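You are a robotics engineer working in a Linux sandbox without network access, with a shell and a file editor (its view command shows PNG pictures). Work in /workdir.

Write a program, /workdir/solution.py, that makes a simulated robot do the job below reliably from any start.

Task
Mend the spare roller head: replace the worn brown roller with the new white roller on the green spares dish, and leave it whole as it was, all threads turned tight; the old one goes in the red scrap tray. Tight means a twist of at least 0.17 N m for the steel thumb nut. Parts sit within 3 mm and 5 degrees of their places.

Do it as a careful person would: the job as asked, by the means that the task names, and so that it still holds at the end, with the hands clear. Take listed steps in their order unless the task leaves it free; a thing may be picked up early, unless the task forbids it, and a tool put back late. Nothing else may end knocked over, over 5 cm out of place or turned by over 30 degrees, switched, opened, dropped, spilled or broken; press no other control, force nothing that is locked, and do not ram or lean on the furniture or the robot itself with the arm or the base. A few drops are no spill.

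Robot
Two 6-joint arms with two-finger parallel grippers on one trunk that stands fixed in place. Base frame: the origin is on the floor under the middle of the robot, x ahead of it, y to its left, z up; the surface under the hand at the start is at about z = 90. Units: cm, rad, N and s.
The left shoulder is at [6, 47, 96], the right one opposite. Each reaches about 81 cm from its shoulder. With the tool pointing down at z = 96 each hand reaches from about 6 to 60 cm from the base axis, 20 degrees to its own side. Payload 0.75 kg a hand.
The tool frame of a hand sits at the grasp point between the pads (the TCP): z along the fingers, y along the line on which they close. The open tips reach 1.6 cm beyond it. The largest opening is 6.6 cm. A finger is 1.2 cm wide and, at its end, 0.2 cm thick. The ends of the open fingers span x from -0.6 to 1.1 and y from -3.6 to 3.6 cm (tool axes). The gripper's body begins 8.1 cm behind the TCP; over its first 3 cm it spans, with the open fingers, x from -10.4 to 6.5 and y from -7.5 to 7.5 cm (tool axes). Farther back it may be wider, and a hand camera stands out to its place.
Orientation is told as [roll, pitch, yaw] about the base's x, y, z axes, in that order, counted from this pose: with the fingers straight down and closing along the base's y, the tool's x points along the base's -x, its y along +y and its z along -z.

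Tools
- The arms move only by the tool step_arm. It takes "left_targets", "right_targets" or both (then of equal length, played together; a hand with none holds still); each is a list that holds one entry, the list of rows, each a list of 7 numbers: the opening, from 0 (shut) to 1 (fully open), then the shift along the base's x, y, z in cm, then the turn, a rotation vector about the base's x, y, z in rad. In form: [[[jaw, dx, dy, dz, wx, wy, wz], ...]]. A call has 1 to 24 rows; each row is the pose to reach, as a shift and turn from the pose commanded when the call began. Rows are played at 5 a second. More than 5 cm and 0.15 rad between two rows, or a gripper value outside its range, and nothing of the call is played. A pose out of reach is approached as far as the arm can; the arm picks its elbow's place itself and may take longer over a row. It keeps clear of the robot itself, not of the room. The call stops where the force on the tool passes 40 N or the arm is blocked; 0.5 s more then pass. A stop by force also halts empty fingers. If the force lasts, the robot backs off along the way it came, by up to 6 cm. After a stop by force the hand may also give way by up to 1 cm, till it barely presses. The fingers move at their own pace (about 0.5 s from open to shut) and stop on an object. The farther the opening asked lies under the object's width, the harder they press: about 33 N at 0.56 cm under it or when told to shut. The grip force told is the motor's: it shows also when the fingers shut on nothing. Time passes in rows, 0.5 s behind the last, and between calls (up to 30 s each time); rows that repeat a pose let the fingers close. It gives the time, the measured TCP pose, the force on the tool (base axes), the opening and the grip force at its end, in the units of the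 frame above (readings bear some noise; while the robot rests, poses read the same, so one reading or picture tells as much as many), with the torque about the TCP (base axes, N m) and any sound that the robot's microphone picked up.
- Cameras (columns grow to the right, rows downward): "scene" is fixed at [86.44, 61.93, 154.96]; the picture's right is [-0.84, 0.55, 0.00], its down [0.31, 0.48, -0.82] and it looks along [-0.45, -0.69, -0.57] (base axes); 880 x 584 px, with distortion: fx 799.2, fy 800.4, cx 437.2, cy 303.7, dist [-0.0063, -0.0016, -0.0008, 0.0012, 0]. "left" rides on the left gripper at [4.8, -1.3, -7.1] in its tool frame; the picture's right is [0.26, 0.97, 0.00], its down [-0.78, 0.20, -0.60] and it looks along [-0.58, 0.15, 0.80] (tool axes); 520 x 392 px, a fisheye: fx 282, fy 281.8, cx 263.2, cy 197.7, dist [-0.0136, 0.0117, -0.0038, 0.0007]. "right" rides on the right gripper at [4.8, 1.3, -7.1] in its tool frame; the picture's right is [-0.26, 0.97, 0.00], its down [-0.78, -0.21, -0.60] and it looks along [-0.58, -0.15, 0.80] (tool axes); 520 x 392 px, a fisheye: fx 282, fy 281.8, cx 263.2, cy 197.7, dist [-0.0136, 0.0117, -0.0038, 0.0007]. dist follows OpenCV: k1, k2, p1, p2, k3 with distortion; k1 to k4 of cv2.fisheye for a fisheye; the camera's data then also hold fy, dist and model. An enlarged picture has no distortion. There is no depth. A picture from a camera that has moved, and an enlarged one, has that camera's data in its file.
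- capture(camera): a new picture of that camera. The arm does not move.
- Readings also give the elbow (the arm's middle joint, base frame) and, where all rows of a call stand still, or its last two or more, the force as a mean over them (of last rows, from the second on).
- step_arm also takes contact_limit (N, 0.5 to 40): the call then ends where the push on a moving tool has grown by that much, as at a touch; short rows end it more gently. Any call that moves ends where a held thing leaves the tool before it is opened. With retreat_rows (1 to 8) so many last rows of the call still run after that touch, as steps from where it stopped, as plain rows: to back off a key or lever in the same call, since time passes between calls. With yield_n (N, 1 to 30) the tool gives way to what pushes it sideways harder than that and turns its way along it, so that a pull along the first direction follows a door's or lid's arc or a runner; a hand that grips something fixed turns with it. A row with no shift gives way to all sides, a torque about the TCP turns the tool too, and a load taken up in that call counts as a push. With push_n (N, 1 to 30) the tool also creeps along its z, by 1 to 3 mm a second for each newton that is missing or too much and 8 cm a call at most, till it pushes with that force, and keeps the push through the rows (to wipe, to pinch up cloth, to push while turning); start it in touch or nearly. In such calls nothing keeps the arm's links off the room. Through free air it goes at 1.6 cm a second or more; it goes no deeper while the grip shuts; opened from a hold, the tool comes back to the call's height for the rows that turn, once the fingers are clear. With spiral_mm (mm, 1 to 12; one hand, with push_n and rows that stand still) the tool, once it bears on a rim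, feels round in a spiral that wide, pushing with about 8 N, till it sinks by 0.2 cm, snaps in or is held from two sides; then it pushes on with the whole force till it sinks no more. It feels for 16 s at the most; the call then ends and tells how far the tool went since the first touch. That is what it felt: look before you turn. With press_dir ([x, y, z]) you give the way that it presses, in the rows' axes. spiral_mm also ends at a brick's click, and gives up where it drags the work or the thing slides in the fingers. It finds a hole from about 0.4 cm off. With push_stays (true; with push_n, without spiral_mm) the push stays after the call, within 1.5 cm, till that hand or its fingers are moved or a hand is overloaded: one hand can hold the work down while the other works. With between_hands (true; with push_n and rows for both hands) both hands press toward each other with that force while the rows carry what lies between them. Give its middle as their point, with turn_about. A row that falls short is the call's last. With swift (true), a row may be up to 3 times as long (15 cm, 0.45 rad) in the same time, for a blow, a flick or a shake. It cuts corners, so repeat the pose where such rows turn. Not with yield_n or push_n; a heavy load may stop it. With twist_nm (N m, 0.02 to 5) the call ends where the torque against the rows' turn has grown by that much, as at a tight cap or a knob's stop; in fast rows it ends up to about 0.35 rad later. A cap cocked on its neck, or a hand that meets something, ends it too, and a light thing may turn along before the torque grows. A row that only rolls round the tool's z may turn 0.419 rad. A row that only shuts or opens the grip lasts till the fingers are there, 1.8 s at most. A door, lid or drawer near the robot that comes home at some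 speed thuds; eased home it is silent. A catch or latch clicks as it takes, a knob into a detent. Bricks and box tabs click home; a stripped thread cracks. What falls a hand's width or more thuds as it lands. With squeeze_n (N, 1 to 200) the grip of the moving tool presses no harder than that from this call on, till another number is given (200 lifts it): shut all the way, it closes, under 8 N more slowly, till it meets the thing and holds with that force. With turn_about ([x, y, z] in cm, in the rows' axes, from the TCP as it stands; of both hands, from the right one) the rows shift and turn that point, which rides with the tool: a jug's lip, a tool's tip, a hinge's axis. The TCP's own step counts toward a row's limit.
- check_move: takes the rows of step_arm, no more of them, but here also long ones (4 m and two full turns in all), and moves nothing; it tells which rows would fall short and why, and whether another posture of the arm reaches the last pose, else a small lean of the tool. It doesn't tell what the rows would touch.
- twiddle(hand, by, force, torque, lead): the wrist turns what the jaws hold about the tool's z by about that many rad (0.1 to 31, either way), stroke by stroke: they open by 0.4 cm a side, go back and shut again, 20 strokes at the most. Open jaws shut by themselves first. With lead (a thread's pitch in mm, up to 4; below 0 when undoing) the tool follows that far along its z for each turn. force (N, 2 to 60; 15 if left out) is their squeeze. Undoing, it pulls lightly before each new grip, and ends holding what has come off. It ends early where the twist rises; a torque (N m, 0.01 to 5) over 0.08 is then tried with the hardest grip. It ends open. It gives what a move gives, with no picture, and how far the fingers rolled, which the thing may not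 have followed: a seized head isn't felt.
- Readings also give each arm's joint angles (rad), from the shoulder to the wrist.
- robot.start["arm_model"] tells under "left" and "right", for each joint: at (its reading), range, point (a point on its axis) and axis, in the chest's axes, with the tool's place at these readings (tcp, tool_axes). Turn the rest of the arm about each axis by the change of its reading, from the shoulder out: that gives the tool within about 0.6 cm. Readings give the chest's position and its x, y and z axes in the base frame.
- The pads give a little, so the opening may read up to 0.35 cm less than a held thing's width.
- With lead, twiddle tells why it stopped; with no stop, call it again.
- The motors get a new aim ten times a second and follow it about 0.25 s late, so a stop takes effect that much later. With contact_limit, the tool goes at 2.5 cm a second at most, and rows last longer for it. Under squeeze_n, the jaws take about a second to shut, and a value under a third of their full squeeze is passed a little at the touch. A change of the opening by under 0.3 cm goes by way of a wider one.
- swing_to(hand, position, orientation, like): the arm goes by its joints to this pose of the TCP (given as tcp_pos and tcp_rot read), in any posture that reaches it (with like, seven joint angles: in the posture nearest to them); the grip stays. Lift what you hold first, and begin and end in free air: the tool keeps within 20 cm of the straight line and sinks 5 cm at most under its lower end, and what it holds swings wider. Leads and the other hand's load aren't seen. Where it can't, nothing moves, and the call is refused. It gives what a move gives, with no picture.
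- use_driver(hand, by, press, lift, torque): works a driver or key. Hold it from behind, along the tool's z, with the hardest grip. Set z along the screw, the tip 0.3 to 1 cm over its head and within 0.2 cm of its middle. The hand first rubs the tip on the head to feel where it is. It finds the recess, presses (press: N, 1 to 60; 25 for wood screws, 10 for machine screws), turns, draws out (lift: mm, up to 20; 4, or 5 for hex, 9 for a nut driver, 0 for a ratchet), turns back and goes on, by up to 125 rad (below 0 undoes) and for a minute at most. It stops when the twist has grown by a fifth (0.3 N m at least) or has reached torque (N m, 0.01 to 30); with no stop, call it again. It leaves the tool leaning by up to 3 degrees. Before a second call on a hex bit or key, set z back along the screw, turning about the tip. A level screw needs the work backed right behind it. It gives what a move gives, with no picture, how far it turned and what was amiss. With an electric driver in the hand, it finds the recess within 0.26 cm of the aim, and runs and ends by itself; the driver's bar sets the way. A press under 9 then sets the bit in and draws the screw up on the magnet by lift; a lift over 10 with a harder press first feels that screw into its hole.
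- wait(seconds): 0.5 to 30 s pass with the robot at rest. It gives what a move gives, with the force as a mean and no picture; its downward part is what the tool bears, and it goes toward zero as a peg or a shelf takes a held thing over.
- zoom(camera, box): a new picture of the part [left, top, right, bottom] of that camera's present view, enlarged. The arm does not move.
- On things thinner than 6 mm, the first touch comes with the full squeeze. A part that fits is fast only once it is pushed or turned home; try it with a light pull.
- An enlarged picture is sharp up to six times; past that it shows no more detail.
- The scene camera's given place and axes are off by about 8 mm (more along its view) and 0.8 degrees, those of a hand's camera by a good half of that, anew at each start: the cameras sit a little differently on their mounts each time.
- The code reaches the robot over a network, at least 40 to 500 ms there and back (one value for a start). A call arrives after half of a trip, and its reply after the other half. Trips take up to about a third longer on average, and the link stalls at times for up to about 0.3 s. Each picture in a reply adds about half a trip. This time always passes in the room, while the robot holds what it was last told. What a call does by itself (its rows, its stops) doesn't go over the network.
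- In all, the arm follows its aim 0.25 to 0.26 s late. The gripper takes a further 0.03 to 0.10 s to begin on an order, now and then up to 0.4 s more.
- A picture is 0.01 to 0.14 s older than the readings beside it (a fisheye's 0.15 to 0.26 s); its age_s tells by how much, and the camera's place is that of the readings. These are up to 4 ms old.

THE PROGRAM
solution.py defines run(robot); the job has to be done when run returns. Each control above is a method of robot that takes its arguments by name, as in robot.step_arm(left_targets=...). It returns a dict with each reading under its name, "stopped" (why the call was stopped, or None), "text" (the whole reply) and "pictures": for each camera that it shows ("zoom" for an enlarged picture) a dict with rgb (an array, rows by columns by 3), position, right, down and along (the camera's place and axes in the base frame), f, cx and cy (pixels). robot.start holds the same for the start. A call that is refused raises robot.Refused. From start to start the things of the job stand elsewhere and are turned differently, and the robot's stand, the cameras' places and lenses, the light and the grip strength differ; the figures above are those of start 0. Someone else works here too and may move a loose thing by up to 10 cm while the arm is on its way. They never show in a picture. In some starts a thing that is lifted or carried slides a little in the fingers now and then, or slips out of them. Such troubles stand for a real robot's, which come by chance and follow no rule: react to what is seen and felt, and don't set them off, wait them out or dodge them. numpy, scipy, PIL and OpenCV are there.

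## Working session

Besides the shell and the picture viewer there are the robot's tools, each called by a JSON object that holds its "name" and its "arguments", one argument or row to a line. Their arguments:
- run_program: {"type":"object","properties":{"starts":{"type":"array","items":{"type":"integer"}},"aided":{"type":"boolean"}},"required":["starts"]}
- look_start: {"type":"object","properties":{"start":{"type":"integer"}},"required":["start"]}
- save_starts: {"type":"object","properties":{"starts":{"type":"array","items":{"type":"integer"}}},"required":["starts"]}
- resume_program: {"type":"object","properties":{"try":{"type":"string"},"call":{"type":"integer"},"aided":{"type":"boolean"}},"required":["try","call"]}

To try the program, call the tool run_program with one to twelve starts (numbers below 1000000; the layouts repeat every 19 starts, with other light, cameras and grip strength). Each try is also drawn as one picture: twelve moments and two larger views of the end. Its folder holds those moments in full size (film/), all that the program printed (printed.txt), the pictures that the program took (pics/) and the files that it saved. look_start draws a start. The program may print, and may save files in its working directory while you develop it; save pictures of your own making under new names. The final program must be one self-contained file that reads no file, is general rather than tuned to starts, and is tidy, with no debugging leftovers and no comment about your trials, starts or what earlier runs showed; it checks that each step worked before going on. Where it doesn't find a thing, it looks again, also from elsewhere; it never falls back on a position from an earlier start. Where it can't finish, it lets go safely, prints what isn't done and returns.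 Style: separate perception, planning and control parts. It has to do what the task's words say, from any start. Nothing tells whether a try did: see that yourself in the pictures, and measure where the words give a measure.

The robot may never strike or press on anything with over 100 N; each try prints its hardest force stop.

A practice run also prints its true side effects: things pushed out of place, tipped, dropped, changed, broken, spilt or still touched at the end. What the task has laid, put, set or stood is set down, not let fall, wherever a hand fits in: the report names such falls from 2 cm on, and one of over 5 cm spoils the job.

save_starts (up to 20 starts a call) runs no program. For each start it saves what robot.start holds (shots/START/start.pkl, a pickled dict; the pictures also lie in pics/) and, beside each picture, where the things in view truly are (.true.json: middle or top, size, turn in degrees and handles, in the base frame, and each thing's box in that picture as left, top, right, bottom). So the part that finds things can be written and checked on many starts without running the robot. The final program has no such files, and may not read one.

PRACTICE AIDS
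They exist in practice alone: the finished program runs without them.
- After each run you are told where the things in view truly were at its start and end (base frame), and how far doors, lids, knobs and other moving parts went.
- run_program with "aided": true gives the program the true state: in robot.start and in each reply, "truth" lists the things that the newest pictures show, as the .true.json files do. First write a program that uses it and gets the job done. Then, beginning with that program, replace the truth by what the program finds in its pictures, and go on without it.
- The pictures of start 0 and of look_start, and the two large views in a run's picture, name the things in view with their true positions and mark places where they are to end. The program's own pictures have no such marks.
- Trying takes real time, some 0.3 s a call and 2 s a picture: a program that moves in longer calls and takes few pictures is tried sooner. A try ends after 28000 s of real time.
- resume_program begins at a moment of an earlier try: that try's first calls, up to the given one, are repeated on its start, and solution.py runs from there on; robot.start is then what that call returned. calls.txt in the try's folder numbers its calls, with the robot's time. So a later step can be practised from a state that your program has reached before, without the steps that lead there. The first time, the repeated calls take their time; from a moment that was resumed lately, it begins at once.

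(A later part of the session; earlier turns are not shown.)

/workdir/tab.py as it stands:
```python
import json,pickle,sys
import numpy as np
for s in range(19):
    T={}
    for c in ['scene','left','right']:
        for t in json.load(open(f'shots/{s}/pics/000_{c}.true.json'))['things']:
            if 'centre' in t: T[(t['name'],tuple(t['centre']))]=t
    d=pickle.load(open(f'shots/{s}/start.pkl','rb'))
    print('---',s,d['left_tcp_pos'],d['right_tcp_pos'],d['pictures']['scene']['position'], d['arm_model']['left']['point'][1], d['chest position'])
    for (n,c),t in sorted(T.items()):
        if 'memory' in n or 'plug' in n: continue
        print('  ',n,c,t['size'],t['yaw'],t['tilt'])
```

```bash
cd /workdir; f=$(ls shots/4/pics/*scene*.true.json shots/4/*scene*.true.json 2>/dev/null | head -1); python -c "
import json,sys
t=json.load(open('$f'))
for it in (t if isinstance(t,list) else t.get('things',t)): print(json.dumps(it)[:230])
"; ls dev/tab.py tab.py 2>/dev/null; (python dev/tab.py 2>/dev/null || python tab.py) | head -24 | cut -c1-200
```

```text
{"name": "white roller", "centre": [49.3, 10.4, 91.1], "size": [1.6, 1.6, 2.2], "yaw": 84.0, "tilt": 0, "foot_top_z": [90.0, 92.2], "box": [315, 278, 328, 292]}
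{"name": "black rotor plate", "centre": [38.0, 5.0, 96.8], "size": [5.8, 5.8, 2.0], "yaw": -90.0, "tilt": 0, "foot_top_z": [95.8, 97.8], "box": [343, 323, 385, 364]}
{"name": "clear head cover", "centre": [38.0, 5.0, 97.0], "size": [13.2, 5.4, 0.9], "yaw": -90.0, "tilt": 0, "foot_top_z": [96.5, 97.4], "box": [313, 315, 413, 363]}
{"name": "steel thumb nut", "centre": [38.0, 10.2, 98.2], "size": [2.5, 2.5, 1.6], "yaw": -90.0, "tilt": 0, "foot_top_z": [97.4, 99.0], "box": [314, 336, 334, 357]}
{"name": "steel thumb nut", "centre": [38.0, -0.2, 98.2], "size": [2.5, 2.5, 1.6], "yaw": -90.0, "tilt": 0, "foot_top_z": [97.4, 99.0], "box": [390, 323, 410, 343]}
{"name": "worn brown roller", "centre": [35.9, 5.0, 94.7], "size": [1.6, 1.6, 2.2], "yaw": -90.0, "tilt": 0, "foot_top_z": [93.6, 95.8], "box": [363, 362, 373, 368]}
{"name": "red scrap tray", "top": [37.4, -17.9, 90.4], "size": [8.2, 6.2], "yaw": -90.0}
{"name": "green spares dish", "centre": [37.0, -7.7, 90.4], "size": [6.0, 6.0, 0.9], "yaw": -101.0, "tilt": 0, "foot_top_z": [90.0, 90.9], "box": [434, 323, 456, 352]}
{"name": "spare roller head", "centre": [38.0, 5.0, 94.2], "size": [13.5, 9.0, 8.4], "yaw": -90.0, "tilt": 0, "foot_top_z": [90.0, 98.4], "box": [316, 311, 415, 383]}
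{"name": "red scrap tray", "centre": [37.4, -17.9, 91.2], "size": [9.0, 7.0, 2.5], "yaw": -90.0, "tilt": 0, "foot_top_z": [90.0, 92.5], "box": [512, 299, 555, 324]}
{"name": "pump plug", "centre": [50.7, -42.7, 107.0], "size": [3.6, 4.0, 4.5], "yaw": -90.0, "tilt": 90, "foot_top_z": [105.0, 109.0], "box": [683, 158, 722, 191]}
{"name": "laptop memory module", "centre": [63.6, -0.7, 90.5], "size": [6.8, 3.0, 0.3], "yaw": 72.0, "tilt": 2, "foot_top_z": [90.2, 90.7], "box": [358, 178, 403, 201]}
{"name": "memory module", "centre": [65.1, 1.0, 90.2], "size": [13.3, 3.2, 0.3], "yaw": -99.0, "tilt": 2, "foot_top_z": [90.0, 90.5], "box": [326, 173, 410, 194]}
tab.py
--- 0 [30.04, 18.92, 112.38] [28.0, -6.97, 112.21] [ 86.44  61.93 154.96] [6.0, 47.0, 0.0] [0.0, 0.01, 96.01]
   black rotor plate (38.0, 15.0, 96.8) [5.8, 5.8, 2.0] -90.0 0
   clear head cover (38.0, 15.0, 97.0) [13.2, 5.4, 0.9] -90.0 0
   green spares dish (32.5, 2.9, 90.4) [6.0, 6.0, 0.9] -85.0 0
   red scrap tray (34.8, -7.7, 91.2) [9.0, 7.0, 2.5] -96.0 0
   spare roller head (38.0, 15.0, 94.2) [13.5, 9.0, 8.4] -90.0 0
   steel thumb nut (38.0, 9.8, 98.2) [2.5, 2.5, 1.6] -90.0 0
   steel thumb nut (38.0, 20.2, 98.2) [2.5, 2.5, 1.6] -90.0 0
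   white roller (39.1, 13.2, 94.7) [1.6, 1.6, 2.2] -90.0 0
   white roller (39.1, 16.8, 94.7) [1.6, 1.6, 2.2] -90.0 0
   white roller (39.2, 1.2, 91.1) [1.6, 1.6, 2.2] -51.0 0
   worn brown roller (35.9, 15.0, 94.7) [1.6, 1.6, 2.2] -90.0 0
--- 1 [27.93, 21.87, 112.41] [28.05, -6.91, 112.18] [ 88.61  42.   163.78] [6.0, 47.0, 0.0] [0.01, 0.0, 95.99]
   black rotor plate (33.0, 15.0, 96.8) [5.8, 5.8, 2.0] -90.0 0
   clear head cover (33.0, 15.0, 97.0) [13.2, 5.4, 0.9] -90.0 0
   green spares dish (31.1, 2.1, 90.4) [6.0, 6.0, 0.9] -116.0 0
   red scrap tray (35.2, -10.1, 91.2) [9.0, 7.0, 2.5] -76.0 0
   spare roller head (33.0, 15.0, 94.2) [13.5, 9.0, 8.4] -90.0 0
   steel thumb nut (33.0, 9.8, 98.2) [2.5, 2.5, 1.6] -90.0 0
   steel thumb nut (33.0, 20.2, 98.2) [2.5, 2.5, 1.6] -90.0 0
   white roller (34.1, 13.2, 94.7) [1.6, 1.6, 2.2] -90.0 0
   white roller (34.1, 16.8, 94.7) [1.6, 1.6, 2.2] -90.0 0
   white roller (42.8, 0.3, 91.1) [1.6, 1.6, 2.2] 45.0 0
   worn brown roller (30.9, 15.0, 94.7) [1.6, 1.6, 2.2] -90.0 0
```

```bash
cd /workdir; grep -n -i "dish" solution.py | cut -c1-170
```

```text
1159:        """How much of what is seen around a point has a strong colour, as the tray and the dish have."""
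```

{"name": "run_program", "arguments": {
  "starts": [89,90,91,92,93,94,95,96,97,98,99,100]
}}

```text
start 89: the program ran to its end; ended at 741 s after 411 calls; force stops 0; side effects: none; picture: runs/043_start89/film.png
truly, at the start (base frame, cm): white roller middle [35.1, -0.3, 91.1], turned -5.0 degrees; white roller middle [39.1, 8.2, 94.7], turned -90.0 degrees; white roller middle [39.1, 11.8, 94.7], turned -90.0 degrees; black rotor plate middle [38.0, 10.0, 96.8], turned -90.0 degrees; clear head cover middle [38.0, 10.0, 97.0], turned -90.0 degrees; steel thumb nut middle [38.0, 15.2, 98.2], turned -90.0 degrees; steel thumb nut middle [38.0, 4.8, 98.2], turned -90.0 degrees; worn brown roller middle [35.9, 10.0, 94.7], turned -90.0 degrees; red scrap tray top [43.3, -12.4, 90.4], turned -75.0 degrees; green spares dish middle [33.3, -7.0, 90.4], turned -89.0 degrees; spare roller head middle [38.0, 10.0, 94.2], turned -90.0 degrees; red scrap tray middle [43.3, -12.4, 91.2], turned -75.0 degrees; pump plug middle [50.7, -37.7, 107.0], turned -90.0 degrees; laptop memory module middle [63.6, 4.3, 90.5], turned 72.0 degrees; memory module middle [65.1, 6.0, 90.2], turned -99.0 degrees
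truly, at the end (base frame, cm): white roller middle [35.9, 10.0, 94.7], turned -10.0 degrees; white roller middle [39.0, 8.2, 94.7], turned -91.0 degrees; white roller middle [39.1, 11.8, 94.7], turned -91.0 degrees; black rotor plate middle [38.0, 10.0, 96.8], turned -91.0 degrees; clear head cover middle [38.0, 9.9, 97.0], turned -91.0 degrees; steel thumb nut middle [38.1, 15.2, 98.2], turned 162.0 degrees; steel thumb nut middle [37.9, 4.8, 98.2], turned 152.0 degrees; worn brown roller middle [44.0, -12.3, 91.5], turned -119.0 degrees; red scrap tray top [43.3, -12.4, 90.4], turned -75.0 degrees; pump plug middle [50.7, -37.7, 107.0], turned -90.0 degrees; spare roller head middle [38.0, 10.0, 94.2], turned -91.0 degrees; red scrap tray middle [43.3, -12.4, 91.2], turned -75.0 degrees; green spares dish middle [33.3, -7.0, 90.4], turned -89.0 degrees
A thumb nut is tight: the wrist read a twist of 0.50 N m.
A thumb nut is tight: the wrist read a twist of 0.45 N m.
The roller head is mended.

start 90: the program ran to its end; ended at 850 s after 423 calls; force stops 0; side effects: none; picture: runs/043_start90/film.png
truly, at the start (base frame, cm): white roller middle [39.1, 1.8, 91.1], turned -67.0 degrees; white roller middle [44.1, 16.8, 94.7], turned -90.0 degrees; black rotor plate middle [43.0, 15.0, 96.8], turned -90.0 degrees; clear head cover middle [43.0, 15.0, 97.0], turned -90.0 degrees; steel thumb nut middle [43.0, 20.2, 98.2], turned -90.0 degrees; steel thumb nut middle [43.0, 9.8, 98.2], turned -90.0 degrees; red scrap tray top [40.6, -10.5, 90.4], turned -95.0 degrees; spare roller head middle [43.0, 15.0, 94.2], turned -90.0 degrees; red scrap tray middle [40.6, -10.5, 91.2], turned -95.0 degrees; green spares dish middle [47.3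, 0.1, 90.4], turned -85.0 degrees; pump plug middle [55.7, -32.7, 107.0], turned -90.0 degrees
truly, at the end (base frame, cm): white roller middle [40.9, 15.0, 94.7], turned -41.0 degrees; white roller middle [44.0, 13.2, 94.7], turned -90.0 degrees; white roller middle [44.0, 16.8, 94.7], turned -90.0 degrees; black rotor plate middle [43.0, 15.0, 96.8], turned -90.0 degrees; clear head cover middle [43.0, 15.0, 97.0], turned -90.0 degrees; steel thumb nut middle [43.0, 20.2, 98.2], turned 78.0 degrees; steel thumb nut middle [42.9, 9.8, 98.2], turned 118.0 degrees; worn brown roller middle [40.0, -10.3, 91.5], turned 163.0 degrees; red scrap tray top [40.6, -10.5, 90.4], turned -95.0 degrees; pump plug middle [55.7, -32.7, 107.0], turned -90.0 degrees; spare roller head middle [42.9, 15.0, 94.2], turned -90.0 degrees; red scrap tray middle [40.6, -10.5, 91.2], turned -95.0 degrees
A thumb nut is tight: the wrist read a twist of 0.34 N m.
A thumb nut is tight: the wrist read a twist of 0.40 N m.
The roller head is mended.

start 91: the program ran to its end; ended at 717 s after 365 calls; force stops 0; side effects: none; picture: runs/043_start91/film.png
truly, at the start (base frame, cm): white roller middle [47.3, 8.2, 91.1], turned 112.0 degrees; white roller middle [34.1, 16.8, 94.7], turned -90.0 degrees; black rotor plate middle [33.0, 15.0, 96.8], turned -90.0 degrees; clear head cover middle [33.0, 15.0, 97.0], turned -90.0 degrees; steel thumb nut middle [33.0, 20.2, 98.2], turned -90.0 degrees; steel thumb nut middle [33.0, 9.8, 98.2], turned -90.0 degrees; worn brown roller middle [30.9, 15.0, 94.7], turned -90.0 degrees; red scrap tray top [42.8, -1.3, 90.4], turned -66.0 degrees; spare roller head middle [33.0, 15.0, 94.2], turned -90.0 degrees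; pump plug middle [45.7, -32.7, 107.0], turned -90.0 degrees; green spares dish middle [32.5, -2.0, 90.4], turned -99.0 degrees; red scrap tray middle [42.8, -1.3, 91.2], turned -66.0 degrees; laptop memory module middle [58.6, 9.3, 90.5], turned 72.0 degrees; memory module middle [60.1, 11.0, 90.2], turned -99.0 degrees; memory module middle [63.3, 13.7, 90.1], turned -99.0 degrees; flow cell middle [66.8, 27.2, 94.3], turned -112.0 degrees
truly, at the end (base frame, cm): white roller middle [31.1, 15.0, 94.7], turned 142.0 degrees; white roller middle [34.1, 13.2, 94.7], turned -90.0 degrees; white roller middle [34.2, 16.8, 94.7], turned -91.0 degrees; black rotor plate middle [33.2, 15.0, 96.8], turned -90.0 degrees; clear head cover middle [33.2, 14.9, 97.0], turned -90.0 degrees; steel thumb nut middle [33.2, 20.2, 98.2], turned 107.0 degrees; steel thumb nut middle [33.1, 9.8, 98.2], turned 122.0 degrees; worn brown roller middle [42.7, -1.3, 91.5], turned -121.0 degrees; red scrap tray top [42.8, -1.3, 90.4], turned -66.0 degrees; pump plug middle [45.7, -32.7, 107.0], turned -90.0 degrees; spare roller head middle [33.1, 15.0, 94.2], turned -91.0 degrees; green spares dish middle [32.5, -2.0, 90.4], turned -99.0 degrees; red scrap tray middle [42.8, -1.3, 91.2], turned -66.0 degrees; memory module middle [63.8, 39.1, 93.3], turned -116.0 degrees; memory module middle [62.9, 42.2, 91.9], turned -116.0 degrees; memory module middle [63.5, 41.0, 91.9], turned -116.0 degrees
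A thumb nut is tight: the wrist read a twist of 0.40 N m.
A thumb nut is tight: the wrist read a twist of 0.45 N m.
The roller head is mended.

start 92: the program ran to its end; ended at 753 s after 403 calls; force stops 0; side effects: none; picture: runs/043_start92/film.png
truly, at the start (base frame, cm): white roller middle [38.5, -16.6, 91.1], turned 98.0 degrees; white roller middle [39.1, 3.2, 94.7], turned -90.0 degrees; white roller middle [39.1, 6.8, 94.7], turned -90.0 degrees; black rotor plate middle [38.0, 5.0, 96.8], turned -90.0 degrees; clear head cover middle [38.0, 5.0, 97.0], turned -90.0 degrees; steel thumb nut middle [38.0, 10.2, 98.2], turned -90.0 degrees; steel thumb nut middle [38.0, -0.2, 98.2], turned -90.0 degrees; worn brown roller middle [35.9, 5.0, 94.7], turned -90.0 degrees; red scrap tray top [46.1, -20.0, 90.4], turned -101.0 degrees; green spares dish middle [32.8, -7.0, 90.4], turned -84.0 degrees; spare roller head middle [38.0, 5.0, 94.2], turned -90.0 degrees; red scrap tray middle [46.1, -20.0, 91.2], turned -101.0 degrees; pump plug middle [50.7, -42.7, 107.0], turned -90.0 degrees; laptop memory module middle [63.6, -0.7, 90.5], turned 72.0 degrees
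truly, at the end (base frame, cm): white roller middle [35.9, 5.0, 94.7], turned 87.0 degrees; white roller middle [39.0, 3.2, 94.7], turned -90.0 degrees; white roller middle [39.1, 6.8, 94.7], turned -90.0 degrees; black rotor plate middle [38.0, 5.0, 96.8], turned -91.0 degrees; clear head cover middle [37.9, 5.0, 97.0], turned -90.0 degrees; steel thumb nut middle [38.0, 10.2, 98.2], turned 125.0 degrees; steel thumb nut middle [38.0, -0.2, 98.2], turned -154.0 degrees; worn brown roller middle [45.9, -19.7, 91.5], turned -134.0 degrees; red scrap tray top [46.1, -20.0, 90.4], turned -101.0 degrees; pump plug middle [50.7, -42.7, 107.0], turned -90.0 degrees; red scrap tray middle [46.1, -20.0, 91.2], turned -101.0 degrees; green spares dish middle [32.8, -7.0, 90.4], turned -84.0 degrees; spare roller head middle [38.0, 5.0, 94.2], turned -90.0 degrees
A thumb nut is tight: the wrist read a twist of 0.42 N m.
A thumb nut is tight: the wrist read a twist of 0.43 N m.
The roller head is mended.

start 93: the program ran to its end; ended at 686 s after 365 calls; force stops 0; side effects: none; picture: runs/043_start93/film.png
truly, at the start (base frame, cm): white roller middle [51.8, 19.2, 91.1], turned 137.0 degrees; black rotor plate middle [38.0, 20.0, 96.8], turned -90.0 degrees; clear head cover middle [38.0, 20.0, 97.0], turned -90.0 degrees; steel thumb nut middle [38.0, 25.2, 98.2], turned -90.0 degrees; steel thumb nut middle [38.0, 14.8, 98.2], turned -90.0 degrees; worn brown roller middle [35.9, 20.0, 94.7], turned -90.0 degrees; red scrap tray top [44.9, -3.5, 90.4], turned -58.0 degrees; spare roller head middle [38.0, 20.0, 94.2], turned -90.0 degrees; pump plug middle [50.7, -27.7, 107.0], turned -90.0 degrees; memory module middle [68.8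, 44.1, 93.3], turned -116.0 degrees; memory module middle [67.9, 47.2, 91.9], turned -116.0 degrees; memory module middle [68.5, 46.0, 91.9], turned -116.0 degrees; memory module middle [69.9, 43.7, 92.0], turned -116.0 degrees; flow cell middle [71.8, 32.2, 94.3], turned -112.0 degrees; slotted board rack middle [69.4, 45.3, 91.5], turned -116.0 degrees; white vent plug middle [75.8, 39.8, 103.4], turned -90.0 degrees
truly, at the end (base frame, cm): white roller middle [36.0, 20.0, 94.7], turned 151.0 degrees; white roller middle [39.1, 18.2, 94.7], turned -91.0 degrees; black rotor plate middle [38.1, 20.0, 96.8], turned -91.0 degrees; clear head cover middle [38.1, 19.9, 97.0], turned -90.0 degrees; steel thumb nut middle [38.0, 14.8, 98.2], turned 114.0 degrees; worn brown roller middle [45.1, -3.4, 91.5], turned -150.0 degrees; red scrap tray top [44.9, -3.5, 90.4], turned -58.0 degrees; pump plug middle [50.7, -27.7, 107.0], turned -90.0 degrees; spare roller head middle [38.0, 20.0, 94.2], turned -91.0 degrees; green spares dish middle [33.8, 7.1, 90.4], turned -91.0 degrees; red scrap tray middle [44.9, -3.5, 91.2], turned -58.0 degrees
truly, parts that move: white tube clamp turns from 0 (shut) to 60 (open) degrees: -0 at the start, -0 to -0 on the way, -0 at the end
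A thumb nut is tight: the wrist read a twist of 0.41 N m.
A thumb nut is tight: the wrist read a twist of 0.49 N m.
The roller head is mended.

start 94: the program ran to its end; ended at 727 s after 387 calls; force stops 0; side effects: none; picture: runs/043_start94/film.png
truly, at the start (base frame, cm): white roller middle [35.5, 20.4, 91.1], turned 62.0 degrees; black rotor plate middle [43.0, 20.0, 96.8], turned -90.0 degrees; clear head cover middle [43.0, 20.0, 97.0], turned -90.0 degrees; steel thumb nut middle [43.0, 25.2, 98.2], turned -90.0 degrees; steel thumb nut middle [43.0, 14.8, 98.2], turned -90.0 degrees; worn brown roller middle [40.9, 20.0, 94.7], turned -90.0 degrees; red scrap tray top [41.9, -4.8, 90.4], turned -96.0 degrees; spare roller head middle [43.0, 20.0, 94.2], turned -90.0 degrees; pump plug middle [55.7, -27.7, 107.0], turned -90.0 degrees; green spares dish middle [40.1, 5.2, 90.4], turned -94.0 degrees; red scrap tray middle [41.9, -4.8, 91.2], turned -96.0 degrees
truly, at the end (base frame, cm): white roller middle [41.0, 20.1, 94.7], turned 55.0 degrees; white roller middle [44.1, 18.2, 94.7], turned -90.0 degrees; black rotor plate middle [43.0, 20.0, 96.8], turned -91.0 degrees; clear head cover middle [43.1, 20.0, 97.0], turned -90.0 degrees; steel thumb nut middle [43.1, 25.2, 98.2], turned 121.0 degrees; steel thumb nut middle [43.0, 14.8, 98.2], turned 140.0 degrees; worn brown roller middle [42.3, -4.7, 91.5], turned -153.0 degrees; red scrap tray top [41.9, -4.8, 90.4], turned -96.0 degrees; pump plug middle [55.7, -27.7, 107.0], turned -90.0 degrees; spare roller head middle [43.1, 20.0, 94.2], turned -90.0 degrees; green spares dish middle [40.1, 5.2, 90.4], turned -94.0 degrees; red scrap tray middle [41.9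, -4.8, 91.2], turned -96.0 degrees
truly, parts that move: right reagent cupboard door turns from 0 (shut) to 108 (open) degrees: 0 at the start, 0 to 0 on the way, 0 at the end; left reagent cupboard door turns from 0 (shut) to 108 (open) degrees: 0 at the start, 0 to 0 on the way, 0 at the end
Setback: the left arm was stopped in row 4 (left hand): the held thing left the tool; the commanded pose is now the measured one.
A thumb nut is tight: the wrist read a twist of 0.44 N m.
A thumb nut is tight: the wrist read a twist of 0.44 N m.
The roller head is mended.

start 95: the program ran to its end; ended at 704 s after 384 calls; force stops 0; side effects: none; picture: runs/043_start95/film.png
truly, at the start (base frame, cm): white roller middle [39.2, 1.2, 91.1], turned -51.0 degrees; white roller middle [39.1, 13.2, 94.7], turned -90.0 degrees; white roller middle [39.1, 16.8, 94.7], turned -90.0 degrees; black rotor plate middle [38.0, 15.0, 96.8], turned -90.0 degrees; clear head cover middle [38.0, 15.0, 97.0], turned -90.0 degrees; steel thumb nut middle [38.0, 20.2, 98.2], turned -90.0 degrees; steel thumb nut middle [38.0, 9.8, 98.2], turned -90.0 degrees; worn brown roller middle [35.9, 15.0, 94.7], turned -90.0 degrees; red scrap tray top [34.8, -7.7, 90.4], turned -96.0 degrees; red scrap tray middle [34.8, -7.7, 91.2], turned -96.0 degrees; green spares dish middle [32.5, 2.9, 90.4], turned -85.0 degrees; spare roller head middle [38.0, 15.0, 94.2], turned -90.0 degrees; pump plug middle [50.7, -32.7, 107.0], turned -90.0 degrees; laptop memory module middle [63.6, 9.3, 90.5], turned 72.0 degrees; memory module middle [65.1, 11.0, 90.2], turned -99.0 degrees; flow cell middle [71.8, 27.2, 94.3], turned -112.0 degrees
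truly, at the end (base frame, cm): white roller middle [36.0, 14.9, 94.7], turned 10.0 degrees; white roller middle [39.1, 13.1, 94.7], turned -89.0 degrees; white roller middle [39.1, 16.8, 94.7], turned -90.0 degrees; black rotor plate middle [38.1, 14.9, 96.8], turned -89.0 degrees; clear head cover middle [38.1, 14.8, 97.0], turned -89.0 degrees; steel thumb nut middle [38.0, 20.1, 98.2], turned 121.0 degrees; steel thumb nut middle [38.1, 9.7, 98.2], turned 126.0 degrees; worn brown roller middle [34.9, -7.5, 91.5], turned -150.0 degrees; red scrap tray top [34.8, -7.7, 90.4], turned -96.0 degrees; pump plug middle [50.7, -32.7, 107.0], turned -90.0 degrees; spare roller head middle [38.1, 14.9, 94.2], turned -90.0 degrees; red scrap tray middle [34.8, -7.7, 91.2], turned -96.0 degrees; green spares dish middle [32.5, 2.9, 90.4], turned -85.0 degrees
Setback: the left arm was stopped in row 5 (left hand): the held thing left the tool; the commanded pose is now the measured one.
A thumb nut is tight: the wrist read a twist of 0.41 N m.
A thumb nut is tight: the wrist read a twist of 0.34 N m.
The roller head is mended.

start 96: the program ran to its end; ended at 763 s after 398 calls; force stops 0; side effects: none; picture: runs/043_start96/film.png
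truly, at the start (base frame, cm): white roller middle [42.8, 0.3, 91.1], turned 45.0 degrees; white roller middle [34.1, 16.8, 94.7], turned -90.0 degrees; black rotor plate middle [33.0, 15.0, 96.8], turned -90.0 degrees; clear head cover middle [33.0, 15.0, 97.0], turned -90.0 degrees; steel thumb nut middle [33.0, 20.2, 98.2], turned -90.0 degrees; steel thumb nut middle [33.0, 9.8, 98.2], turned -90.0 degrees; worn brown roller middle [30.9, 15.0, 94.7], turned -90.0 degrees; red scrap tray top [35.2, -10.1, 90.4], turned -76.0 degrees; spare roller head middle [33.0, 15.0, 94.2], turned -90.0 degrees; pump plug middle [45.7, -32.7, 107.0], turned -90.0 degrees; green spares dish middle [31.1, 2.1, 90.4], turned -116.0 degrees; red scrap tray middle [35.2, -10.1, 91.2], turned -76.0 degrees; laptop memory module middle [58.6, 9.3, 90.5], turned 72.0 degrees; memory module middle [60.1, 11.0, 90.2], turned -99.0 degrees; memory module middle [63.3, 13.7, 90.1], turned -99.0 degrees; flow cell middle [66.8, 27.2, 94.3], turned -112.0 degrees
truly, at the end (base frame, cm): white roller middle [30.9, 14.9, 94.7], turned 104.0 degrees; white roller middle [34.1, 13.1, 94.7], turned -90.0 degrees; white roller middle [34.0, 16.8, 94.7], turned -90.0 degrees; black rotor plate middle [33.0, 14.9, 96.8], turned -90.0 degrees; clear head cover middle [33.1, 14.9, 97.0], turned -90.0 degrees; steel thumb nut middle [33.0, 20.2, 98.2], turned 120.0 degrees; steel thumb nut middle [33.0, 9.8, 98.2], turned 122.0 degrees; worn brown roller middle [35.4, -9.9, 91.5], turned -150.0 degrees; red scrap tray top [35.2, -10.1, 90.4], turned -76.0 degrees; pump plug middle [45.7, -32.7, 107.0], turned -90.0 degrees; spare roller head middle [33.0, 15.0, 94.2], turned -90.0 degrees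; red scrap tray middle [35.2, -10.1, 91.2], turned -76.0 degrees; green spares dish middle [31.1, 2.1, 90.4], turned -116.0 degrees; memory module middle [63.8, 39.1, 93.3], turned -116.0 degrees; memory module middle [62.9, 42.2, 91.9], turned -116.0 degrees; memory module middle [63.5, 41.0, 91.9], turned -116.0 degrees
Setback: the cover is not where it was.
A thumb nut is tight: the wrist read a twist of 0.30 N m.
A thumb nut is tight: the wrist read a twist of 0.35 N m.
The roller head is mended.

start 97: the program ran to its end; ended at 845 s after 426 calls; force stops 0; side effects: none; picture: runs/043_start97/film.png
truly, at the start (base frame, cm): white roller middle [36.3, 2.5, 91.1], turned -154.0 degrees; black rotor plate middle [33.0, 15.0, 96.8], turned -90.0 degrees; clear head cover middle [33.0, 15.0, 97.0], turned -90.0 degrees; steel thumb nut middle [33.0, 20.2, 98.2], turned -90.0 degrees; steel thumb nut middle [33.0, 9.8, 98.2], turned -90.0 degrees; worn brown roller middle [30.9, 15.0, 94.7], turned -90.0 degrees; red scrap tray top [42.6, -8.2, 90.4], turned -70.0 degrees; spare roller head middle [33.0, 15.0, 94.2], turned -90.0 degrees; pump plug middle [45.7, -32.7, 107.0], turned -90.0 degrees; green spares dish middle [29.5, 2.5, 90.4], turned -90.0 degrees; red scrap tray middle [42.6, -8.2, 91.2], turned -70.0 degrees; laptop memory module middle [58.6, 9.3, 90.5], turned 72.0 degrees; memory module middle [60.1, 11.0, 90.2], turned -99.0 degrees; memory module middle [63.3, 13.7, 90.1], turned -99.0 degrees; thin PTFE tubing middle [68.2, 22.3, 97.2]; flow cell middle [66.8, 27.2, 94.3], turned -112.0 degrees
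truly, at the end (base frame, cm): white roller middle [30.9, 14.9, 94.7], turned -142.0 degrees; white roller middle [34.0, 13.1, 94.7], turned -90.0 degrees; black rotor plate middle [33.0, 15.0, 96.8], turned -90.0 degrees; clear head cover middle [33.0, 14.9, 97.0], turned -90.0 degrees; steel thumb nut middle [33.0, 20.2, 98.2], turned 154.0 degrees; steel thumb nut middle [33.0, 9.8, 98.2], turned 126.0 degrees; worn brown roller middle [42.3, -9.1, 91.5], turned 125.0 degrees; red scrap tray top [42.6, -8.2, 90.4], turned -70.0 degrees; pump plug middle [45.7, -32.7, 107.0], turned -90.0 degrees; spare roller head middle [33.0, 15.0, 94.2], turned -90.0 degrees; red scrap tray middle [42.6, -8.2, 91.2], turned -70.0 degrees; green spares dish middle [29.5, 2.5, 90.4], turned -90.0 degrees; memory module middle [63.8, 39.1, 93.3], turned -116.0 degrees; memory module middle [62.9, 42.2, 91.9], turned -116.0 degrees
truly, parts that move: right reagent cupboard door turns from 0 (shut) to 108 (open) degrees: 0 at the start, 0 to 0 on the way, 0 at the end; white tube clamp turns from 0 (shut) to 60 (open) degrees: -0 at the start, -0 to -0 on the way, -0 at the end
Setback: the left arm was stopped in row 14 (left hand): the held thing left the tool; the commanded pose is now the measured one.
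A thumb nut is tight: the wrist read a twist of 0.44 N m.
A thumb nut is tight: the wrist read a twist of 0.37 N m.
The roller head is mended.

start 98: the program ran to its end; ended at 1011 s after 483 calls; force stops 0; side effects: none; picture: runs/043_start98/film.png
truly, at the start (base frame, cm): white roller middle [41.4, -0.9, 91.1], turned 18.0 degrees; white roller middle [44.1, 8.2, 94.7], turned -90.0 degrees; white roller middle [44.1, 11.8, 94.7], turned -90.0 degrees; black rotor plate middle [43.0, 10.0, 96.8], turned -90.0 degrees; clear head cover middle [43.0, 10.0, 97.0], turned -90.0 degrees; steel thumb nut middle [43.0, 15.2, 98.2], turned -90.0 degrees; steel thumb nut middle [43.0, 4.8, 98.2], turned -90.0 degrees; worn brown roller middle [40.9, 10.0, 94.7], turned -90.0 degrees; red scrap tray top [50.6, -6.7, 90.4], turned -119.0 degrees; green spares dish middle [39.1, -8.6, 90.4], turned -91.0 degrees; spare roller head middle [43.0, 10.0, 94.2], turned -90.0 degrees; red scrap tray middle [50.6, -6.7, 91.2], turned -119.0 degrees; pump plug middle [55.7, -37.7, 107.0], turned -90.0 degrees
truly, at the end (base frame, cm): white roller middle [40.8, 10.0, 94.7], turned -13.0 degrees; white roller middle [43.9, 8.2, 94.7], turned -91.0 degrees; white roller middle [43.9, 11.8, 94.7], turned -91.0 degrees; black rotor plate middle [42.9, 10.0, 96.8], turned -92.0 degrees; clear head cover middle [42.9, 9.9, 97.0], turned -91.0 degrees; steel thumb nut middle [45.0, 23.5, 90.8], turned 128.0 degrees; steel thumb nut middle [43.4, 17.8, 91.2], turned -139.0 degrees; worn brown roller middle [51.0, -6.6, 91.5], turned 177.0 degrees; red scrap tray top [50.6, -6.7, 90.4], turned -119.0 degrees; pump plug middle [55.7, -37.7,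 107.0], turned -90.0 degrees; spare roller head middle [42.9, 10.0, 94.2], turned -91.0 degrees; green spares dish middle [39.1, -8.6, 90.4], turned -91.0 degrees; red scrap tray middle [50.6, -6.7, 91.2], turned -119.0 degrees
Setback: the left arm was stopped in row 9 (left hand): the held thing left the tool; the commanded pose is now the measured one.
Setback: the hand cannot get at the thumb nut.
Setback: the hand cannot get at the thumb nut.
Setback: the thumb nut is nowhere to be seen.
Setback: the thumb nut is nowhere to be seen.
Setback: the thumb nut is nowhere to be seen.
Not done: screw the thumb nut on tight (the thumb nut is nowhere to be seen); screw the thumb nut on tight; check that the worn roller is in the scrap tray

start 99: the program ran to its end; ended at 771 s after 399 calls; force stops 0; side effects: none; picture: runs/043_start99/film.png
truly, at the start (base frame, cm): white roller middle [49.3, 10.4, 91.1], turned 84.0 degrees; white roller middle [39.1, 3.2, 94.7], turned -90.0 degrees; white roller middle [39.1, 6.8, 94.7], turned -90.0 degrees; black rotor plate middle [38.0, 5.0, 96.8], turned -90.0 degrees; clear head cover middle [38.0, 5.0, 97.0], turned -90.0 degrees; steel thumb nut middle [38.0, 10.2, 98.2], turned -90.0 degrees; steel thumb nut middle [38.0, -0.2, 98.2], turned -90.0 degrees; red scrap tray top [37.4, -17.9, 90.4], turned -90.0 degrees; green spares dish middle [37.0, -7.7, 90.4], turned -101.0 degrees; red scrap tray middle [37.4, -17.9, 91.2], turned -90.0 degrees; spare roller head middle [38.0, 5.0, 94.2], turned -90.0 degrees; pump plug middle [50.7, -42.7, 107.0], turned -90.0 degrees; laptop memory module middle [63.6, -0.7, 90.5], turned 72.0 degrees; memory module middle [65.1, 1.0, 90.2],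 turned -99.0 degrees
truly, at the end (base frame, cm): white roller middle [35.7, 5.2, 94.7], turned 113.0 degrees; white roller middle [38.9, 3.4, 94.7], turned -91.0 degrees; white roller middle [38.9, 6.9, 94.7], turned -90.0 degrees; black rotor plate middle [37.8, 5.1, 96.8], turned -91.0 degrees; clear head cover middle [37.7, 5.1, 97.0], turned -90.0 degrees; steel thumb nut middle [37.8, 10.3, 98.2], turned 135.0 degrees; steel thumb nut middle [37.8, -0.1, 98.2], turned -150.0 degrees; worn brown roller middle [37.4, -17.9, 91.5], turned -122.0 degrees; red scrap tray top [37.4, -17.9, 90.4], turned -90.0 degrees; pump plug middle [50.7, -42.7, 107.0], turned -90.0 degrees; red scrap tray middle [37.4, -17.9, 91.2], turned -90.0 degrees; green spares dish middle [37.0, -7.7, 90.4], turned -101.0 degrees; spare roller head middle [37.8, 5.1, 94.2], turned -90.0 degrees
A thumb nut is tight: the wrist read a twist of 0.42 N m.
A thumb nut is tight: the wrist read a twist of 0.43 N m.
The roller head is mended.

start 100: the program ran to its end; ended at 940 s after 513 calls; force stops 0; side effects: none; picture: runs/043_start100/film.png
truly, at the start (base frame, cm): white roller middle [52.9, 7.2, 91.1], turned 156.0 degrees; white roller middle [49.1, 18.2, 94.7], turned -90.0 degrees; white roller middle [49.1, 21.8, 94.7], turned -90.0 degrees; black rotor plate middle [48.0, 20.0, 96.8], turned -90.0 degrees; clear head cover middle [48.0, 20.0, 97.0], turned -90.0 degrees; steel thumb nut middle [48.0, 25.2, 98.2], turned -90.0 degrees; steel thumb nut middle [48.0, 14.8, 98.2], turned -90.0 degrees; worn brown roller middle [45.9, 20.0, 94.7], turned -90.0 degrees; red scrap tray top [50.7, -3.1, 90.4], turned -86.0 degrees; spare roller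 head middle [48.0, 20.0, 94.2], turned -90.0 degrees; green spares dish middle [45.3, 7.8, 90.4], turned -86.0 degrees; red scrap tray middle [50.7, -3.1, 91.2], turned -86.0 degrees; pump plug middle [60.7, -27.7, 107.0], turned -90.0 degrees
truly, at the end (base frame, cm): white roller middle [46.1, 20.0, 94.7], turned -178.0 degrees; white roller middle [49.2, 18.2, 94.7], turned -91.0 degrees; white roller middle [49.2, 21.8, 94.7], turned -91.0 degrees; black rotor plate middle [48.3, 20.0, 96.8], turned -91.0 degrees; clear head cover middle [48.3, 19.9, 97.0], turned -91.0 degrees; steel thumb nut middle [48.3, 25.2, 98.2], turned -113.0 degrees; steel thumb nut middle [48.1, 14.8, 98.2], turned -146.0 degrees; worn brown roller middle [50.5, -3.9, 91.5], turned 163.0 degrees; red scrap tray top [50.7, -3.1, 90.4], turned -86.0 degrees; spare roller head middle [48.2, 20.0, 94.2], turned -91.0 degrees; pump plug middle [60.7, -27.7, 107.0], turned -90.0 degrees; green spares dish middle [45.3, 7.8, 90.4], turned -86.0 degrees
truly, parts that move: right reagent cupboard door turns from 0 (shut) to 108 (open) degrees: 0 at the start, 0 to 0 on the way, 0 at the end
A thumb nut is tight: the wrist read a twist of 0.38 N m.
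Setback: the left arm was stopped in row 10 (left hand): the held thing left the tool; the commanded pose is now the measured one.
A thumb nut is tight: the wrist read a twist of 0.40 N m.
The roller head is mended.
```

```bash
cd /workdir; cmp solution.py dev/final_042.py && echo same; ls runs/043_start98/pics | grep png | tail -90 | tr '\n' ' '; tail -150 runs/043_start98/calls.txt | awk '{printf "%s:%s:%s ", $1,$2,$4}'
```

```text
same
378_left.png 380_left.png 381_zoom.png 384_left.png 388_right.png 390_right.png 393_zoom.png 395_left.png 396_zoom.png 397_left.png 398_zoom.png 399_zoom.png 401_zoom.png 402_zoom.png 404_left.png 405_zoom.png 406_left.png 407_zoom.png 408_zoom.png 409_zoom.png 410_zoom.png 412_left.png 413_zoom.png 415_left.png 418_left.png 420_left.png 422_left.png 424_left.png 425_zoom.png 427_left.png 430_left.png 432_left.png 436_right.png 438_right.png 439_zoom.png 440_zoom.png 443_left.png 444_zoom.png 445_left.png 446_zoom.png 448_zoom.png 449_zoom.png 450_zoom.png 452_left.png 453_zoom.png 454_left.png 455_zoom.png 456_zoom.png 457_zoom.png 458_zoom.png 460_left.png 462_left.png 464_left.png 467_left.png 469_left.png 471_left.png 473_left.png 475_left.png 477_left.png 481_right.png 484_right.png 488_left.png 489_zoom.png 490_left.png 491_zoom.png 492_zoom.png 493_zoom.png 494_zoom.png 496_left.png 497_zoom.png 498_left.png 499_zoom.png 500_zoom.png 501_zoom.png 502_zoom.png 504_left.png 506_left.png 509_left.png 510_zoom.png 512_zoom.png 514_left.png 516_left.png 517_zoom.png 519_left.png 521_left.png 523_left.png 524_zoom.png 527_left.png 531_right.png 533_right.png 334:619.8:step_arm 335:619.8:capture 336:627.3:step_arm 337:627.3:capture 338:631.5:zoom 339:637.9:step_arm 340:637.9:capture 341:641.2:step_arm 342:643.1:swing_to 343:644.6:step_arm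 344:644.7:capture 345:649.7:step_arm 346:649.7:capture 347:654.5:swing_to 348:656.7:step_arm 349:656.8:zoom 350:660.1:step_arm 351:660.1:capture 352:660.4:zoom 353:660.6:capture 354:670.9:zoom 355:672.2:zoom 356:673.9:zoom 357:675.2:zoom 358:679.6:step_arm 359:679.6:capture 360:679.9:zoom 361:680.2:capture 362:687.8:zoom 363:689.5:zoom 364:691.3:zoom 365:692.9:zoom 366:696.3:step_arm 367:696.4:capture 368:701.6:zoom 369:704.0:step_arm 370:704.1:capture 371:712.2:step_arm 372:712.2:capture 373:719.7:step_arm 374:719.8:capture 375:727.5:step_arm 376:727.6:capture 377:734.7:step_arm 378:734.7:capture 379:740.4:zoom 380:745.6:step_arm 381:745.6:capture 382:753.8:step_arm 383:753.8:capture 384:763.1:step_arm 385:763.2:capture 386:767.7:step_arm 387:769.6:swing_to 388:771.2:step_arm 389:771.2:capture 390:775.9:step_arm 391:776.0:capture 392:778.2:zoom 393:779.4:zoom 394:782.3:swing_to 395:784.7:step_arm 396:784.8:capture 397:785.0:zoom 398:785.3:capture 399:795.3:zoom 400:796.5:zoom 401:797.8:zoom 402:799.0:zoom 403:802.8:step_arm 404:802.9:capture 405:803.1:zoom 406:803.3:capture 407:810.3:zoom 408:811.9:zoom 409:813.1:zoom 410:814.5:zoom 411:820.5:step_arm 412:820.5:capture 413:826.0:step_arm 414:826.1:capture 415:832.1:step_arm 416:832.1:capture 417:838.6:step_arm 418:838.7:capture 419:845.8:step_arm 420:845.9:capture 421:852.1:step_arm 422:852.1:capture 423:860.1:step_arm 424:860.1:capture 425:866.4:step_arm 426:866.4:capture 427:874.4:step_arm 428:874.5:capture 429:877.3:step_arm 430:879.4:swing_to 431:882.1:step_arm 432:882.2:capture 433:886.4:step_arm 434:886.5:capture 435:888.9:step_arm 436:890.3:swing_to 437:892.7:step_arm 438:892.8:capture 439:893.0:zoom 440:893.2:capture 441:901.6:zoom 442:903.5:zoom 443:905.2:zoom 444:907.1:zoom 445:911.4:step_arm 446:911.4:capture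 447:911.7:zoom 448:912.0:capture 449:919.4:zoom 450:920.8:zoom 451:922.4:zoom 452:923.8:zoom 453:927.1:step_arm 454:927.2:capture 455:932.9:step_arm 456:933.0:capture 457:938.4:step_arm 458:938.4:capture 459:941.1:zoom 460:945.9:step_arm 461:945.9:zoom 462:951.5:step_arm 463:951.6:capture 464:957.1:step_arm 465:957.1:capture 466:960.6:zoom 467:965.4:step_arm 468:965.4:capture 469:972.1:step_arm 470:972.2:capture 471:979.7:step_arm 472:979.7:capture 473:982.9:zoom 474:989.4:step_arm 475:989.5:capture 476:994.4:step_arm 477:996.5:swing_to 478:999.6:step_arm 479:999.7:capture 480:1005.0:step_arm 481:1005.1:capture 482:1008.4:step_arm 483:1010.5:swing_to 
```

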